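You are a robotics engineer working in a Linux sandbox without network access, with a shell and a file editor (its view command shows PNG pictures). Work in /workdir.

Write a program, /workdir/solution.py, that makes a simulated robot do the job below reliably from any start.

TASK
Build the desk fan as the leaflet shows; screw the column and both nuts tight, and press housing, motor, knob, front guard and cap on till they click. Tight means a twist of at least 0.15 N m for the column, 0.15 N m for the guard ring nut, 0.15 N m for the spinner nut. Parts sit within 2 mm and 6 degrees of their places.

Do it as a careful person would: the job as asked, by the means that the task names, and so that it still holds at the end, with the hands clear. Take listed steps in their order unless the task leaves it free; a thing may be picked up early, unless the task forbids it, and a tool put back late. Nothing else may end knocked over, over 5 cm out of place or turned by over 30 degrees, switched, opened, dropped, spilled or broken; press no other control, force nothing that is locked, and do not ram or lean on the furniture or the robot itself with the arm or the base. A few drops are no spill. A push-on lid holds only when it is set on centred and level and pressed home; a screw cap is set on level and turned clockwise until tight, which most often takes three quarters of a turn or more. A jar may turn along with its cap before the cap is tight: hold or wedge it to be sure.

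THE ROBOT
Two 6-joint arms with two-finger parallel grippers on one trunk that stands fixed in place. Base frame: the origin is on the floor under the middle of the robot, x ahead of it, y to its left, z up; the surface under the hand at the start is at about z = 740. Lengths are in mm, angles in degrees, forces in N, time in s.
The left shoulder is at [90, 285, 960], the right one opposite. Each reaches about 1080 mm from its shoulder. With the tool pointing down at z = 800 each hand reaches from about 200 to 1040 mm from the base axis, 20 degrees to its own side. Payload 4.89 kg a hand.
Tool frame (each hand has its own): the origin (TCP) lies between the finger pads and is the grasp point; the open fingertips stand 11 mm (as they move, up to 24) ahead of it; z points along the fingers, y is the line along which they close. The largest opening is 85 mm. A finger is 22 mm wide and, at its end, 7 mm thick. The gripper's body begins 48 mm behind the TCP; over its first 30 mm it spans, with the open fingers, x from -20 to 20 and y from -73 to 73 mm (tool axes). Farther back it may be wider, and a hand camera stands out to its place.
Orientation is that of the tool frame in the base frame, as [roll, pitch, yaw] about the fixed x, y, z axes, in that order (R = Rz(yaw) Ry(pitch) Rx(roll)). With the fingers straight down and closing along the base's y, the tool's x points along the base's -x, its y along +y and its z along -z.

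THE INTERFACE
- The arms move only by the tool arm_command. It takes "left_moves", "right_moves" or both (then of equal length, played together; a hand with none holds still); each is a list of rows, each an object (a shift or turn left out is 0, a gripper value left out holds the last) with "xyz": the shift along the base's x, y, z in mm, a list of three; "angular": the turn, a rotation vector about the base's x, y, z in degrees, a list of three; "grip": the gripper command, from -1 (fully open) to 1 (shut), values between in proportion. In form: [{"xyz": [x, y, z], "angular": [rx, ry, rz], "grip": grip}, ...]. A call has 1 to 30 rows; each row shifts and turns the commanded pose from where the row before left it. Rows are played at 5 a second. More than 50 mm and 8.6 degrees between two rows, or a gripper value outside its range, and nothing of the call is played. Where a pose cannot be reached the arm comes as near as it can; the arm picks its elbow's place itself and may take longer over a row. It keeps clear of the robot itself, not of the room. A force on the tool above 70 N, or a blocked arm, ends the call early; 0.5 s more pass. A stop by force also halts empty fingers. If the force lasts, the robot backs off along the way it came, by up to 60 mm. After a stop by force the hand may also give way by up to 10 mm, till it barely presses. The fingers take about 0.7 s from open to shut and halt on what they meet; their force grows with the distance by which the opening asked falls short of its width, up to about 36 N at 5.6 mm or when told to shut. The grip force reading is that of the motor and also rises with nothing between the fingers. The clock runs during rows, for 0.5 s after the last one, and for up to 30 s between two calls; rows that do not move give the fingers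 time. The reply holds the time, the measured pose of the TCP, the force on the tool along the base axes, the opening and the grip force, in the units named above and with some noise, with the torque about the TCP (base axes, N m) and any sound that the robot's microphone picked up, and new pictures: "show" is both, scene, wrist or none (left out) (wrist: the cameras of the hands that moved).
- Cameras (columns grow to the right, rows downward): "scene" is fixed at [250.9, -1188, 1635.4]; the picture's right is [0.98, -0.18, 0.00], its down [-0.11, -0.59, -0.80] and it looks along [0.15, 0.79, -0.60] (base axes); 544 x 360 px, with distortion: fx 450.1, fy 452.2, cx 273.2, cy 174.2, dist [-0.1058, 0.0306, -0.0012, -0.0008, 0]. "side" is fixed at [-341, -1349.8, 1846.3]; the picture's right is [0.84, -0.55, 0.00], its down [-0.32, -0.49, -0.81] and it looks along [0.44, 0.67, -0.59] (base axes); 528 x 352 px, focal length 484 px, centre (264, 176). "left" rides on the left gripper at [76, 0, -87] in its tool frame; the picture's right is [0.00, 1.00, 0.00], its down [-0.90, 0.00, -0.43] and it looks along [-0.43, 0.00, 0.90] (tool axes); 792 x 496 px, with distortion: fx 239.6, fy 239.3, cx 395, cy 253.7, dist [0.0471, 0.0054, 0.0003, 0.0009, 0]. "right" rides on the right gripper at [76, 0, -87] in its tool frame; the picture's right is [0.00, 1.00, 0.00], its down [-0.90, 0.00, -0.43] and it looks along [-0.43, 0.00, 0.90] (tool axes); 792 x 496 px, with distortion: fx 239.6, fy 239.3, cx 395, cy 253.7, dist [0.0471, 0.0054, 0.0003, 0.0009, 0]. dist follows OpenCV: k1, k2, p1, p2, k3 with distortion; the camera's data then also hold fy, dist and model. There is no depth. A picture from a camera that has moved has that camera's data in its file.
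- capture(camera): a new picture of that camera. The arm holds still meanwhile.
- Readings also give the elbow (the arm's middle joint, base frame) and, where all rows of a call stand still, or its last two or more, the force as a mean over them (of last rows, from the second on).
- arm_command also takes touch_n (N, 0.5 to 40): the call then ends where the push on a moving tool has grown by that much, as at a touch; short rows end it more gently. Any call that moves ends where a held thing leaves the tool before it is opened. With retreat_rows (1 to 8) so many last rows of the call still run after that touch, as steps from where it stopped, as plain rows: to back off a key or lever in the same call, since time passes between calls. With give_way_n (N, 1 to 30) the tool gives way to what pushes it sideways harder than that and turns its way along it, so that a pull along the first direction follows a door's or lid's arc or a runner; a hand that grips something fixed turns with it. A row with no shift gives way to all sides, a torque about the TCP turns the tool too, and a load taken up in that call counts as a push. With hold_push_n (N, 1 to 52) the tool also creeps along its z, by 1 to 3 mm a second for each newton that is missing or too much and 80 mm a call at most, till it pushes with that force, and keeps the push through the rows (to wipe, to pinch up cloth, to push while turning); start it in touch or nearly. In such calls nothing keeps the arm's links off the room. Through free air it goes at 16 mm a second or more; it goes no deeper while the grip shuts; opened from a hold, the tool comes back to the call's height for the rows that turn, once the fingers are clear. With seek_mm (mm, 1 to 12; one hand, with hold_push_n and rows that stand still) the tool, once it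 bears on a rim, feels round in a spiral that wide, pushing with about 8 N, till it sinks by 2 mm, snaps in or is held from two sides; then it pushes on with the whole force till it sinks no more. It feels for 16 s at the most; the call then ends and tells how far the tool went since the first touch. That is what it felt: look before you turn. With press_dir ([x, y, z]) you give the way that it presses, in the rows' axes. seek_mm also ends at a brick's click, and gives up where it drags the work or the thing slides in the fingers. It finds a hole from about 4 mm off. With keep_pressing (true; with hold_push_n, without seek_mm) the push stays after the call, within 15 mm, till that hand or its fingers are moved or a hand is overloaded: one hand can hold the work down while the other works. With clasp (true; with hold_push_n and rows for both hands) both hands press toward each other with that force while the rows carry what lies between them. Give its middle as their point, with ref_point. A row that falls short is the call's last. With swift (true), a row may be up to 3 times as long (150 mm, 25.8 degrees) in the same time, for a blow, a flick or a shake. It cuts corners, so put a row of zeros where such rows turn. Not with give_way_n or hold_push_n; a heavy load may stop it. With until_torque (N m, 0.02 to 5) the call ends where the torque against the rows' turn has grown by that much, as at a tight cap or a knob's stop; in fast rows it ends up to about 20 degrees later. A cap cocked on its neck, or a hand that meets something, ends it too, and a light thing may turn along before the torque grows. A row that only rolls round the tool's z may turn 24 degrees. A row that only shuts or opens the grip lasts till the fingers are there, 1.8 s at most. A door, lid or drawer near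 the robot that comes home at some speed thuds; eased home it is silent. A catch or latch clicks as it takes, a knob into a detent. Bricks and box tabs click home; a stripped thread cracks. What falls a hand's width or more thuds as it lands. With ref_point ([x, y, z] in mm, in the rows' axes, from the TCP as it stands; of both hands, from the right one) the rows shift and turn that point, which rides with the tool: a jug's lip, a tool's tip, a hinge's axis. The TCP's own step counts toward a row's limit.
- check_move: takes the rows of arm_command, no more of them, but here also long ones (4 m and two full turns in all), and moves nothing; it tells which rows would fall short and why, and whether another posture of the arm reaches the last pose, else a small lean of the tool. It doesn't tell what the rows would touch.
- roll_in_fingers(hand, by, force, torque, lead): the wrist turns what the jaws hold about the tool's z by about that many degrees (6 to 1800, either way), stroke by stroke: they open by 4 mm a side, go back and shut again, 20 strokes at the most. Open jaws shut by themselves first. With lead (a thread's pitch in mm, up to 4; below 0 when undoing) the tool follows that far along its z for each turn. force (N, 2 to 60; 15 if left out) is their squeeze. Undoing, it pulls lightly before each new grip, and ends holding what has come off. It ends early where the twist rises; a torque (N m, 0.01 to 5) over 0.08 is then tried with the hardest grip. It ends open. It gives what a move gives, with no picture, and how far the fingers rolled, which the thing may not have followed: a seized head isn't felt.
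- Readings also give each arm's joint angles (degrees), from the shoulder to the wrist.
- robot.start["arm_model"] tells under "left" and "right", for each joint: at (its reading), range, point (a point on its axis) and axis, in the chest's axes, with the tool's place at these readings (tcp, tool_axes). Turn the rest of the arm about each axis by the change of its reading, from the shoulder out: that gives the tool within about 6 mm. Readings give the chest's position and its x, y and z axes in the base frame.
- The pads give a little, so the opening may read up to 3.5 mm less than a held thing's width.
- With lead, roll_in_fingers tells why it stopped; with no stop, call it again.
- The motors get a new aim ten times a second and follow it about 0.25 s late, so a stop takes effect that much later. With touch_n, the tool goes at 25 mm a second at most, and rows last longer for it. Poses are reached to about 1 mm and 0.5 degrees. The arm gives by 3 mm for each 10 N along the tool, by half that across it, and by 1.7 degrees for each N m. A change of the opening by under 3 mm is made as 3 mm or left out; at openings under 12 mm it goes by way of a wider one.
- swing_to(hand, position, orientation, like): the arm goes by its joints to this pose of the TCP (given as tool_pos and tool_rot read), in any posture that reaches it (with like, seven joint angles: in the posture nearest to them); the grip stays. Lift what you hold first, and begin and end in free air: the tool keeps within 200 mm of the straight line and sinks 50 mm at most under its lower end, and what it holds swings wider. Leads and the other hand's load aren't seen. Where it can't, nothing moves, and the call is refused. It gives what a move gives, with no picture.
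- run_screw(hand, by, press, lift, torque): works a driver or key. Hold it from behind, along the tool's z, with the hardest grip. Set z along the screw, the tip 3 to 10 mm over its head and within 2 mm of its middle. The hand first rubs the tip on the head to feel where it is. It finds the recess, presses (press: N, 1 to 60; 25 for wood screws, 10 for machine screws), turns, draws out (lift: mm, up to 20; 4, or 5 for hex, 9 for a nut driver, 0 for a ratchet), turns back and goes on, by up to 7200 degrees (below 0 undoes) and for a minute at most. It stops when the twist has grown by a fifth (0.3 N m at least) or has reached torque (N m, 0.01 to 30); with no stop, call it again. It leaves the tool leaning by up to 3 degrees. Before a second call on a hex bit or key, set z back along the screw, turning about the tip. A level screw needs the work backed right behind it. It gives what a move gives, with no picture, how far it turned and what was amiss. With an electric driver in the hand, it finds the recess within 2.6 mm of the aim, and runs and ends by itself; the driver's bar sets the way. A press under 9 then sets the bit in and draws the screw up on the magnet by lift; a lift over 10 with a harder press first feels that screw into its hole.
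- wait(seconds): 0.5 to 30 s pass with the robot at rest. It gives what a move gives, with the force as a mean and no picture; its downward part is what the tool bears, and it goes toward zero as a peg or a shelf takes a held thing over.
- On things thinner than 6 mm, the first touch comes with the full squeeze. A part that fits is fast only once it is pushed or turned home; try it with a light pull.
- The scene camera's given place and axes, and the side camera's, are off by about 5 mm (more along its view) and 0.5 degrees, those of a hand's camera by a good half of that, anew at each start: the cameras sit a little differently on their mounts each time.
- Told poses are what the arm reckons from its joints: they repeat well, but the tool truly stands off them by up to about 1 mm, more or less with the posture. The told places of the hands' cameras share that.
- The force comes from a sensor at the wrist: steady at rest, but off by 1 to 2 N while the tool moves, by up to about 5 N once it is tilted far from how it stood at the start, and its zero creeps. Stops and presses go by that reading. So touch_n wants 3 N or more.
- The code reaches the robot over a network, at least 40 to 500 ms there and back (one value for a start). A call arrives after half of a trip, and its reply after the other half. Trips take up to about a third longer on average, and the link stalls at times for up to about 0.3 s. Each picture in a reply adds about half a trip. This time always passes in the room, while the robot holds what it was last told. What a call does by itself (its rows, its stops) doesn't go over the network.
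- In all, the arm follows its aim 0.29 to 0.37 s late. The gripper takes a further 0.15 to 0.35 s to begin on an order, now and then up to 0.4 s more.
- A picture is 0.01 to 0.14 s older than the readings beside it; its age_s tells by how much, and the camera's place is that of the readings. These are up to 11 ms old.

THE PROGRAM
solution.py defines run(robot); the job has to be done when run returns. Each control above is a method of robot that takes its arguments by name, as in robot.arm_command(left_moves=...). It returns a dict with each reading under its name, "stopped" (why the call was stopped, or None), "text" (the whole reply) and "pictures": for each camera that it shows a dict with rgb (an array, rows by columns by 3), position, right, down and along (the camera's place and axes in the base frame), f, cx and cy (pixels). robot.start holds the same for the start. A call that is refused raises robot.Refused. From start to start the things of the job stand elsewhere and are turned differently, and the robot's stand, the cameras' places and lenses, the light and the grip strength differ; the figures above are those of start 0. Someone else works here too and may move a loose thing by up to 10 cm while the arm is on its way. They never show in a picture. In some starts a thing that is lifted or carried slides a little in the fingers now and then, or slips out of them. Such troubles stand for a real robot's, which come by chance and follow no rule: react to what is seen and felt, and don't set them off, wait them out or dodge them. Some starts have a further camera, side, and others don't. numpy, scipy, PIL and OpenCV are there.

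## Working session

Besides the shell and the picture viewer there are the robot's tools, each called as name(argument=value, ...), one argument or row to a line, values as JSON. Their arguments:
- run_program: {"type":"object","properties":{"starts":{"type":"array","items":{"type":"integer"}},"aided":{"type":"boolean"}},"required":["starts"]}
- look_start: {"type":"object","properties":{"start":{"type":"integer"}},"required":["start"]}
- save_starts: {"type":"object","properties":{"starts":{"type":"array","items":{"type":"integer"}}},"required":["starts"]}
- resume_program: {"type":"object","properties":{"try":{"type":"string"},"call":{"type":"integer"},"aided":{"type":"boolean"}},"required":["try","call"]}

Start 0 reads:
time: 0.0
left_tool_pos: [663.6, 416.0, 1054.0]
left_tool_rot: [179.9, 0.0, -180.0]
left_force: [0.0, 0.0, 0.0]
left_wrist_torque: [0.0, 0.0, 0.0]
left_finger_gap: 85.2
left_grasp_force: 0.0
left_joint angles: [-12.5, 14.1, 0.0, 87.1, 101.2, 90.1, -12.5]
left_elbow: [163.1, 434.9, 1372.0]
right_tool_pos: [656.8, -251.3, 1056.3]
right_tool_rot: [180.0, 0.1, -180.0]
right_force: [0.0, 0.0, 0.0]
right_wrist_torque: [0.0, 0.0, 0.0]
right_finger_gap: 85.2
right_grasp_force: 0.0
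right_joint angles: [3.3, 16.3, 0.0, 83.9, 100.4, 90.0, 3.3]
right_elbow: [179.1, -406.2, 1368.0]
chest position: [0.0, 0.0, 959.9]
chest axes: [[1.0, -0.0002, 0.0], [0.0002, 1.0, 0.0], [0.0, 0.0, 1.0]]
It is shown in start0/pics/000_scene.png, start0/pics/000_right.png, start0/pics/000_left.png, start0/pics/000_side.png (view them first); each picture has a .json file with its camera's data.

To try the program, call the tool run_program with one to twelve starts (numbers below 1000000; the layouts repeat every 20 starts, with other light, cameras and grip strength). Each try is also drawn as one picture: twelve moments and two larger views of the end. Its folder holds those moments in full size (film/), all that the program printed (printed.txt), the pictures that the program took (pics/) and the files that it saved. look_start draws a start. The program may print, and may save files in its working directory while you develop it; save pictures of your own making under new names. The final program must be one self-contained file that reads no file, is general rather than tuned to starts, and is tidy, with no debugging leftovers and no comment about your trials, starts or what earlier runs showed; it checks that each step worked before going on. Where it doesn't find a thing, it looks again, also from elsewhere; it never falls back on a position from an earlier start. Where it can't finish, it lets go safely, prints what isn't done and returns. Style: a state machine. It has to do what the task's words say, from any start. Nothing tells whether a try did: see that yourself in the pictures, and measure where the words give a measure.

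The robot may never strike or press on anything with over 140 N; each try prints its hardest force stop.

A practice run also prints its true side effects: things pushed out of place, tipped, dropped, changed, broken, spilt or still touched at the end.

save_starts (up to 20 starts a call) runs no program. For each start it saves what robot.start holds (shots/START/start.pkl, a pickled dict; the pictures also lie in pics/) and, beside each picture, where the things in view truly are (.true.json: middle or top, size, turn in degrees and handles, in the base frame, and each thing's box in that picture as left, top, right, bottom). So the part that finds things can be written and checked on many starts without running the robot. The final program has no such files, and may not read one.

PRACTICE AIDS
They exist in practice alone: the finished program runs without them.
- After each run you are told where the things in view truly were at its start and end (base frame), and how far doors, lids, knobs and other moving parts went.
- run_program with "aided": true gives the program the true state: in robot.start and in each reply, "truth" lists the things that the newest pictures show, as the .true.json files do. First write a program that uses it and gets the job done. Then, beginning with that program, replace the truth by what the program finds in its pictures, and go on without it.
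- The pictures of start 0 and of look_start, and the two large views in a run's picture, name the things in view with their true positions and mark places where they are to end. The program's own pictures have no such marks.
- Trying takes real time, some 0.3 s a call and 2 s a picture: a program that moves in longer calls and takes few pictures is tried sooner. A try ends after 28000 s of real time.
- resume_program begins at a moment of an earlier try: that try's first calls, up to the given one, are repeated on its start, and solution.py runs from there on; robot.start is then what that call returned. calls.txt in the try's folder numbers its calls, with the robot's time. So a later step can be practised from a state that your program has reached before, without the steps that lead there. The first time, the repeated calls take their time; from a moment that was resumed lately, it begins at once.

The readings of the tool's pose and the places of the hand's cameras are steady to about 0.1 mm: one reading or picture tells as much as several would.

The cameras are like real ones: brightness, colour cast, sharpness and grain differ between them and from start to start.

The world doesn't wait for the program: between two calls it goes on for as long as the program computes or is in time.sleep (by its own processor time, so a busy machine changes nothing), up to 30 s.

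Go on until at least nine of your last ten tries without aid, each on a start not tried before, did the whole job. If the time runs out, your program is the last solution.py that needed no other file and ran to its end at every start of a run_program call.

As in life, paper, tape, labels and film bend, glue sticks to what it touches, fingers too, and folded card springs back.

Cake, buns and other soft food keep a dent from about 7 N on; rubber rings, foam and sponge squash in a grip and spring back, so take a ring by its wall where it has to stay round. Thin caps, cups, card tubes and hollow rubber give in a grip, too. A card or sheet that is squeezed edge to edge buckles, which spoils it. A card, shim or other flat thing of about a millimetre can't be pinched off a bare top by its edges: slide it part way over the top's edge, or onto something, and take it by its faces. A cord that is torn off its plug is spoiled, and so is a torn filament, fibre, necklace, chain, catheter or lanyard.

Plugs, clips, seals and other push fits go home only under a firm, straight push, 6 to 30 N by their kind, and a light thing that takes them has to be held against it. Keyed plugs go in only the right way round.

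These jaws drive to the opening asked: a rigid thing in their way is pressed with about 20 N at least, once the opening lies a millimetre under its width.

```bash
cd /workdir; ls -laR . | head -60; nproc; free -g; python3 -c "import cv2, scipy, numpy; print(cv2.__version__, scipy.__version__, numpy.__version__)"; python3 --version
```

```text
.:
total 16
drwxr-xr-x  4 agent agent 4096 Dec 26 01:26 .
drwxr-xr-x 22 root  root  4096 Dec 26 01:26 ..
drwxr-xr-x  2 agent agent 4096 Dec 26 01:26 pics
drwxr-xr-x  3 agent agent 4096 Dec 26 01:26 start0

./pics:
total 8
drwxr-xr-x 2 agent agent 4096 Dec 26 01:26 .
drwxr-xr-x 4 agent agent 4096 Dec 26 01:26 ..

./start0:
total 12
drwxr-xr-x 3 agent agent 4096 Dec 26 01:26 .
drwxr-xr-x 4 agent agent 4096 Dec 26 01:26 ..
drwxr-xr-x 2 agent agent 4096 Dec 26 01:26 pics

./start0/pics:
total 1700
drwxr-xr-x 2 agent agent   4096 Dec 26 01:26 .
drwxr-xr-x 3 agent agent   4096 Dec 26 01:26 ..
-rw-r--r-- 1 agent agent    270 Jan  1  1970 000_left.json
-rw-r--r-- 1 agent agent 495288 Jan  1  1970 000_left.png
-rw-r--r-- 1 agent agent    271 Jan  1  1970 000_right.json
-rw-r--r-- 1 agent agent 585656 Jan  1  1970 000_right.png
-rw-r--r-- 1 agent agent    276 Jan  1  1970 000_scene.json
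-rw-r--r-- 1 agent agent 300267 Jan  1  1970 000_scene.png
-rw-r--r-- 1 agent agent    196 Jan  1  1970 000_side.json
-rw-r--r-- 1 agent agent 327960 Jan  1  1970 000_side.png
2
               total        used        free      shared  buff/cache   available
Mem:               3           0           3           0           0           3
Swap:              0           0           0
4.12.0 1.16.1 2.3.5
Python 3.13.15
```

View /workdir/start0/pics/000_scene.png

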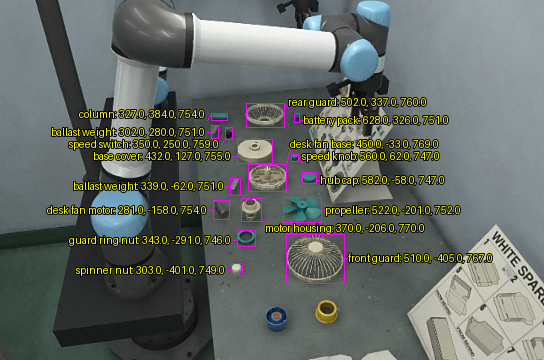

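View /workdir/start0/pics/000_right.png

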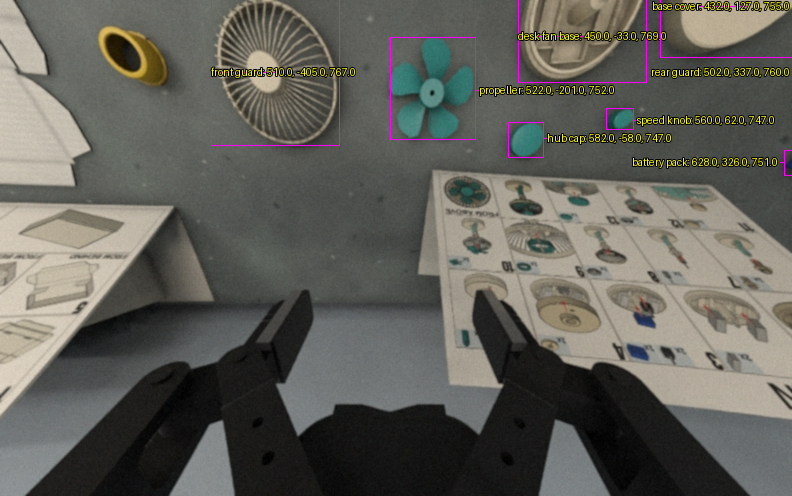

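View /workdir/start0/pics/000_left.png

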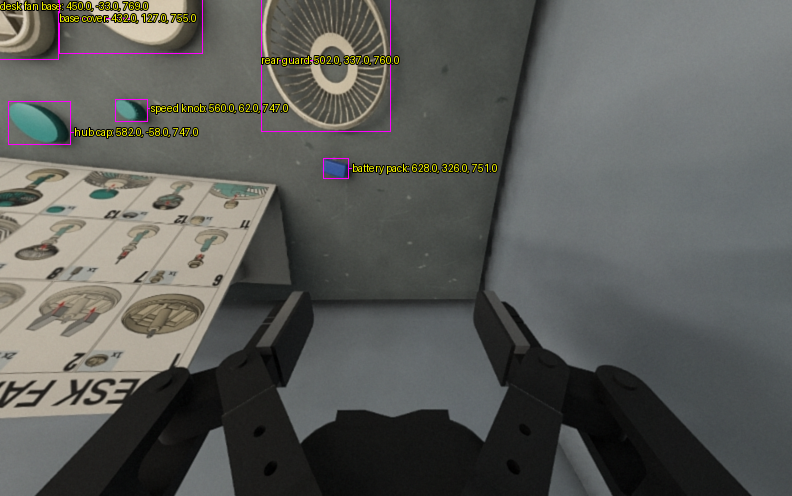

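View /workdir/start0/pics/000_side.png

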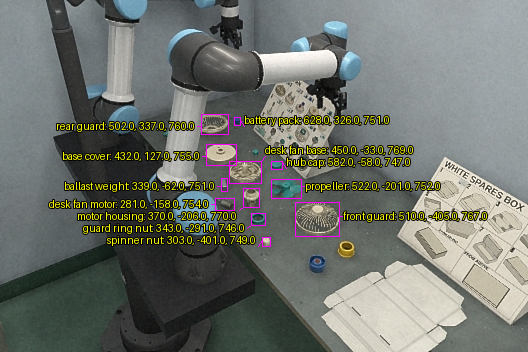

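save_starts(
  starts=[0,1,2,3,4,5,6,7,8,9,10,11,12,13,14,15,16,17,18,19],
)

```text
shots/0: start.pkl, pics/000_scene.true.json, pics/000_right.true.json, pics/000_left.true.json, pics/000_side.true.json
shots/1: start.pkl, pics/000_scene.true.json, pics/000_right.true.json, pics/000_left.true.json, pics/000_side.true.json
shots/2: start.pkl, pics/000_scene.true.json, pics/000_right.true.json, pics/000_left.true.json, pics/000_side.true.json
shots/3: start.pkl, pics/000_scene.true.json, pics/000_right.true.json, pics/000_left.true.json, pics/000_side.true.json
shots/4: start.pkl, pics/000_scene.true.json, pics/000_right.true.json, pics/000_left.true.json, pics/000_side.true.json
shots/5: start.pkl, pics/000_scene.true.json, pics/000_right.true.json, pics/000_left.true.json, pics/000_side.true.json
shots/6: start.pkl, pics/000_scene.true.json, pics/000_right.true.json, pics/000_left.true.json, pics/000_side.true.json
shots/7: start.pkl, pics/000_scene.true.json, pics/000_right.true.json, pics/000_left.true.json, pics/000_side.true.json
shots/8: start.pkl, pics/000_scene.true.json, pics/000_right.true.json, pics/000_left.true.json, pics/000_side.true.json
shots/9: start.pkl, pics/000_scene.true.json, pics/000_right.true.json, pics/000_left.true.json, pics/000_side.true.json
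shots/10: start.pkl, pics/000_scene.true.json, pics/000_right.true.json, pics/000_left.true.json, pics/000_side.true.json
shots/11: start.pkl, pics/000_scene.true.json, pics/000_right.true.json, pics/000_left.true.json, pics/000_side.true.json
shots/12: start.pkl, pics/000_scene.true.json, pics/000_right.true.json, pics/000_left.true.json, pics/000_side.true.json
shots/13: start.pkl, pics/000_scene.true.json, pics/000_right.true.json, pics/000_left.true.json, pics/000_side.true.json
shots/14: start.pkl, pics/000_scene.true.json, pics/000_right.true.json, pics/000_left.true.json, pics/000_side.true.json
shots/15: start.pkl, pics/000_scene.true.json, pics/000_right.true.json, pics/000_left.true.json, pics/000_side.true.json
shots/16: start.pkl, pics/000_scene.true.json, pics/000_right.true.json, pics/000_left.true.json, pics/000_side.true.json
shots/17: start.pkl, pics/000_scene.true.json, pics/000_right.true.json, pics/000_left.true.json, pics/000_side.true.json
shots/18: start.pkl, pics/000_scene.true.json, pics/000_right.true.json, pics/000_left.true.json, pics/000_side.true.json
shots/19: start.pkl, pics/000_scene.true.json, pics/000_right.true.json, pics/000_left.true.json, pics/000_side.true.json
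```

```bash
cd /workdir; cat start0/pics/*.json; ls -R shots | head -40
```

```text
{"position": [586.5, 416.2, 1140.9], "right": [0.0008, 1.0, 0.0029], "down": [0.9024, -0.0019, 0.4308], "along": [0.4309, 0.0024, -0.9024], "f": 239.6, "cx": 395.0, "cy": 253.7, "fy": 239.3, "dist": [0.0471, 0.0054, 0.0003, 0.0009, 0], "model": "radial", "age_s": 0.025}{"position": [579.7, -250.4, 1141.8], "right": [0.0005, 1.0, 0.0025], "down": [0.9016, -0.0016, 0.4325], "along": [0.4325, 0.0021, -0.9016], "f": 239.6, "cx": 395.0, "cy": 253.7, "fy": 239.3, "dist": [0.0471, 0.0054, 0.0003, 0.0009, 0], "model": "radial", "age_s": 0.041}{"position": [250.9, -1188.0, 1635.4], "right": [0.9829, -0.1842, 0.0], "down": [-0.11, -0.5867, -0.8023], "along": [0.1478, 0.7886, -0.5969], "f": 450.1, "cx": 273.2, "cy": 174.2, "fy": 452.2, "dist": [-0.1058, 0.0306, -0.0012, -0.0008, 0], "model": "radial", "age_s": 0.023}{"position": [-341.0, -1349.8, 1846.3], "right": [0.8359, -0.5488, 0.0], "down": [-0.324, -0.4936, -0.8071], "along": [0.443, 0.6747, -0.5904], "f": 483.6, "cx": 264.0, "cy": 176.0, "age_s": 0.05}shots:
0
1
10
11
12
13
14
15
16
17
18
19
2
3
4
5
6
7
8
9

shots/0:
pics
start.pkl

shots/0/pics:
000_left.json
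000_left.png
000_left.true.json
000_right.json
000_right.png
000_right.true.json
000_scene.json
000_scene.png
000_scene.true.json
000_side.json
000_side.png
000_side.true.json
```

```bash
cd /workdir; cat shots/0/pics/000_scene.true.json; echo; python3 -c "
import pickle
d=pickle.load(open('shots/0/start.pkl','rb'))
for k,v in d.items():
    if k=='pictures':
        for c,p in v.items(): print(c,{a:(b if a!='rgb' else b.shape) for a,b in p.items()})
    else: print(k,v)
"
```

```text
{"time_s": 0.0, "things": [{"name": "desk fan base", "centre": [450.0, -33.0, 769.0], "size": [124.0, 124.0, 58.0], "yaw": -89.0, "tilt": 0, "foot_top_z": [740.0, 798.0], "box": [248, 164, 286, 191]}, {"name": "ballast weight", "centre": [339.0, -62.0, 751.0], "size": [16.0, 56.0, 22.0], "yaw": 157.0, "tilt": 0, "foot_top_z": [740.0, 762.0], "box": [230, 178, 240, 195]}, {"name": "ballast weight", "centre": [302.0, 280.0, 751.0], "size": [16.0, 56.0, 22.0], "yaw": 162.0, "tilt": 0, "foot_top_z": [740.0, 762.0], "box": [211, 125, 218, 138]}, {"name": "battery pack", "centre": [628.0, 326.0, 751.0], "size": [34.0, 20.0, 22.0], "yaw": -106.0, "tilt": 0, "foot_top_z": [740.0, 762.0], "box": [294, 113, 299, 122]}, {"name": "speed switch", "centre": [350.0, 250.0, 759.0], "size": [20.0, 20.0, 39.0], "yaw": -135.0, "tilt": 0, "foot_top_z": [740.0, 779.0], "box": [225, 127, 232, 139]}, {"name": "base cover", "centre": [432.0, 127.0, 755.0], "size": [124.0, 124.0, 30.0], "yaw": 163.0, "tilt": 0, "foot_top_z": [740.0, 770.0], "box": [237, 139, 272, 163]}, {"name": "rear guard", "centre": [502.0, 337.0, 760.0], "size": [148.0, 148.0, 40.0], "yaw": -94.0, "tilt": 0, "foot_top_z": [740.0, 780.0], "box": [246, 103, 284, 127]}, {"name": "propeller", "centre": [522.0, -201.0, 752.0], "size": [114.0, 112.0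, 24.0], "yaw": 94.0, "tilt": 0, "foot_top_z": [740.0, 764.0], "box": [283, 197, 321, 222]}, {"name": "column", "centre": [327.0, 384.0, 754.0], "size": [28.0, 28.0, 66.0], "yaw": 167.0, "tilt": 90, "foot_top_z": [740.0, 768.0], "box": [211, 113, 227, 120]}, {"name": "speed knob", "centre": [560.0, 62.0, 747.0], "size": [22.0, 22.0, 15.0], "yaw": -107.0, "tilt": 0, "foot_top_z": [740.0, 755.0], "box": [291, 154, 298, 161]}, {"name": "motor housing", "centre": [370.0, -206.0, 770.0], "size": [56.0, 56.0, 60.0], "yaw": -90.0, "tilt": 0, "foot_top_z": [740.0, 800.0], "box": [241, 198, 261, 221]}, {"name": "desk fan motor", "centre": [281.0, -158.0, 754.0], "size": [28.0, 28.0, 76.0], "yaw": 111.0, "tilt": 90, "foot_top_z": [740.0, 768.0], "box": [213, 200, 229, 219]}, {"name": "guard ring nut", "centre": [343.0, -291.0, 746.0], "size": [49.0, 49.0, 13.0], "yaw": -89.0, "tilt": 0, "foot_top_z": [740.0, 753.0], "box": [237, 230, 255, 246]}, {"name": "spinner nut", "centre": [303.0, -401.0, 749.0], "size": [26.0, 26.0, 18.0], "yaw": -116.0, "tilt": 0, "foot_top_z": [740.0, 758.0], "box": [231, 263, 242, 275]}, {"name": "front guard", "centre": [510.0, -405.0, 767.0], "size": [149.0, 149.0, 54.0], "yaw": -61.0, "tilt": 0, "foot_top_z": [740.0, 794.0], "box": [286, 234, 344, 283]}, {"name": "hub cap", "centre": [582.0, -58.0, 747.0], "size": [44.0, 44.0, 13.0], "yaw": -85.0, "tilt": 0, "foot_top_z": [740.0, 753.0], "box": [302, 172, 316, 183]}]}
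stopped None
text time: 0.0
left_tool_pos: [663.6, 416.0, 1054.0]
left_tool_rot: [179.9, 0.0, -180.0]
left_force: [0.0, 0.0, 0.0]
left_wrist_torque: [0.0, 0.0, 0.0]
left_finger_gap: 85.2
left_grasp_force: 0.0
left_joint angles: [-12.5, 14.1, 0.0, 87.1, 101.2, 90.1, -12.5]
left_elbow: [163.1, 434.9, 1372.0]
right_tool_pos: [656.8, -251.3, 1056.3]
right_tool_rot: [180.0, 0.1, -180.0]
right_force: [0.0, 0.0, 0.0]
right_wrist_torque: [0.0, 0.0, 0.0]
right_finger_gap: 85.2
right_grasp_force: 0.0
right_joint angles: [3.3, 16.3, 0.0, 83.9, 100.4, 90.0, 3.3]
right_elbow: [179.1, -406.2, 1368.0]
chest position: [0.0, 0.0, 959.9]
chest axes: [[1.0, -0.0002, 0.0], [0.0002, 1.0, 0.0], [0.0, 0.0, 1.0]]
time 0.0
left_tool_pos [663.6, 416.0, 1054.0]
left_tool_rot [179.9, 0.0, -180.0]
left_force [0.0, 0.0, 0.0]
left_wrist_torque [0.0, 0.0, 0.0]
left_finger_gap 85.2
left_grasp_force 0.0
left_joint angles [-12.5, 14.1, 0.0, 87.1, 101.2, 90.1, -12.5]
left_elbow [163.1, 434.9, 1372.0]
right_tool_pos [656.8, -251.3, 1056.3]
right_tool_rot [180.0, 0.1, -180.0]
right_force [0.0, 0.0, 0.0]
right_wrist_torque [0.0, 0.0, 0.0]
right_finger_gap 85.2
right_grasp_force 0.0
right_joint angles [3.3, 16.3, 0.0, 83.9, 100.4, 90.0, 3.3]
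right_elbow [179.1, -406.2, 1368.0]
chest position [0.0, 0.0, 959.9]
chest axes [[1.0, -0.0002, 0.0], [0.0002, 1.0, 0.0], [0.0, 0.0, 1.0]]
scene {'position': array([  250.9, -1188. ,  1635.4]), 'right': array([ 0.9829, -0.1842,  0.    ]), 'down': array([-0.11  , -0.5867, -0.8023]), 'along': array([ 0.1478,  0.7886, -0.5969]), 'f': 450.1, 'cx': 273.2, 'cy': 174.2, 'fy': 452.2, 'dist': array([-0.1058,  0.0306, -0.0012, -0.0008,  0.    ]), 'model': 'radial', 'age_s': 0.023, 'rgb': (360, 544, 3)}
right {'position': array([ 579.7, -250.4, 1141.8]), 'right': array([5.0e-04, 1.0e+00, 2.5e-03]), 'down': array([ 0.9016, -0.0016,  0.4325]), 'along': array([ 0.4325,  0.0021, -0.9016]), 'f': 239.6, 'cx': 395.0, 'cy': 253.7, 'fy': 239.3, 'dist': array([0.0471, 0.0054, 0.0003, 0.0009, 0.    ]), 'model': 'radial', 'age_s': 0.041, 'rgb': (496, 792, 3)}
left {'position': array([ 586.5,  416.2, 1140.9]), 'right': array([8.0e-04, 1.0e+00, 2.9e-03]), 'down': array([ 0.9024, -0.0019,  0.4308]), 'along': array([ 0.4309,  0.0024, -0.9024]), 'f': 239.6, 'cx': 395.0, 'cy': 253.7, 'fy': 239.3, 'dist': array([0.0471, 0.0054, 0.0003, 0.0009, 0.    ]), 'model': 'radial', 'age_s': 0.025, 'rgb': (496, 792, 3)}
side {'position': array([ -341. , -1349.8,  1846.3]), 'right': array([ 0.8359, -0.5488,  0.    ]), 'down': array([-0.324 , -0.4936, -0.8071]), 'along': array([ 0.443 ,  0.6747, -0.5904]), 'f': 483.6, 'cx': 264.0, 'cy': 176.0, 'age_s': 0.05, 'rgb': (352, 528, 3)}
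arm_model {'left': {'at': [-12.45, 14.13, 0.0, 87.07, 101.23, 90.06, -12.47], 'range': [[-170.0, 170.0], [-95.0, 112.0], [0.0, 0.0], [2.0, 164.0], [-66.0, 273.0], [-170.0, 170.0], [-175.0, 175.0]], 'point': [[60.0, 420.0, 0.0], [89.8, 285.2, 0.0], [89.8, 285.2, 0.0], [162.8, 435.5, 412.1], [538.3, 518.4, 336.0], [565.7, 394.4, 336.0], [663.4, 416.1, 236.1]], 'axis': [[0.0, 0.0, -1.0], [-0.2156, 0.9765, 0.0], [0.0, 0.0, 0.0], [-0.2156, 0.9765, 0.0], [0.2156, -0.9765, 0.0], [0.9765, 0.2156, 0.0006], [-0.0004, -0.0011, 1.0]], 'slides': [False, False, False, False, False, False, False], 'tcp': [663.4, 416.2, 94.0], 'tool_axes': [[-1.0, 0.0003, -0.0004], [0.0003, 1.0, 0.0011], [0.0004, 0.0011, -1.0]]}, 'right': {'at': [3.31, 16.29, 0.0, 83.95, 100.36, 89.97, 3.33], 'range': [[-170.0, 170.0], [-95.0, 112.0], [0.0, 0.0], [2.0, 164.0], [-66.0, 273.0], [-170.0, 170.0], [-175.0, 175.0]], 'point': [[60.0, -420.0, 0.0], [52.0, -282.2, 0.0], [52.0, -282.2, 0.0], [178.6, -406.1, 407.9], [563.7, -383.8, 338.3], [556.4, -257.1, 338.3], [656.4, -251.2, 238.5]], 'axis': [[0.0, 0.0, 1.0], [-0.0578, 0.9983, 0.0], [0.0, 0.0, 0.0], [-0.0578, 0.9983, 0.0], [0.0578, -0.9983, 0.0], [-0.9983, -0.0578, -0.002], [0.002, 0.0006, -1.0]], 'slides': [False, False, False, False, False, False, False], 'tcp': [656.7, -251.1, 96.4], 'tool_axes': [[-1.0, 0.0003, -0.002], [0.0003, 1.0, 0.0006], [0.002, 0.0006, -1.0]]}}
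```

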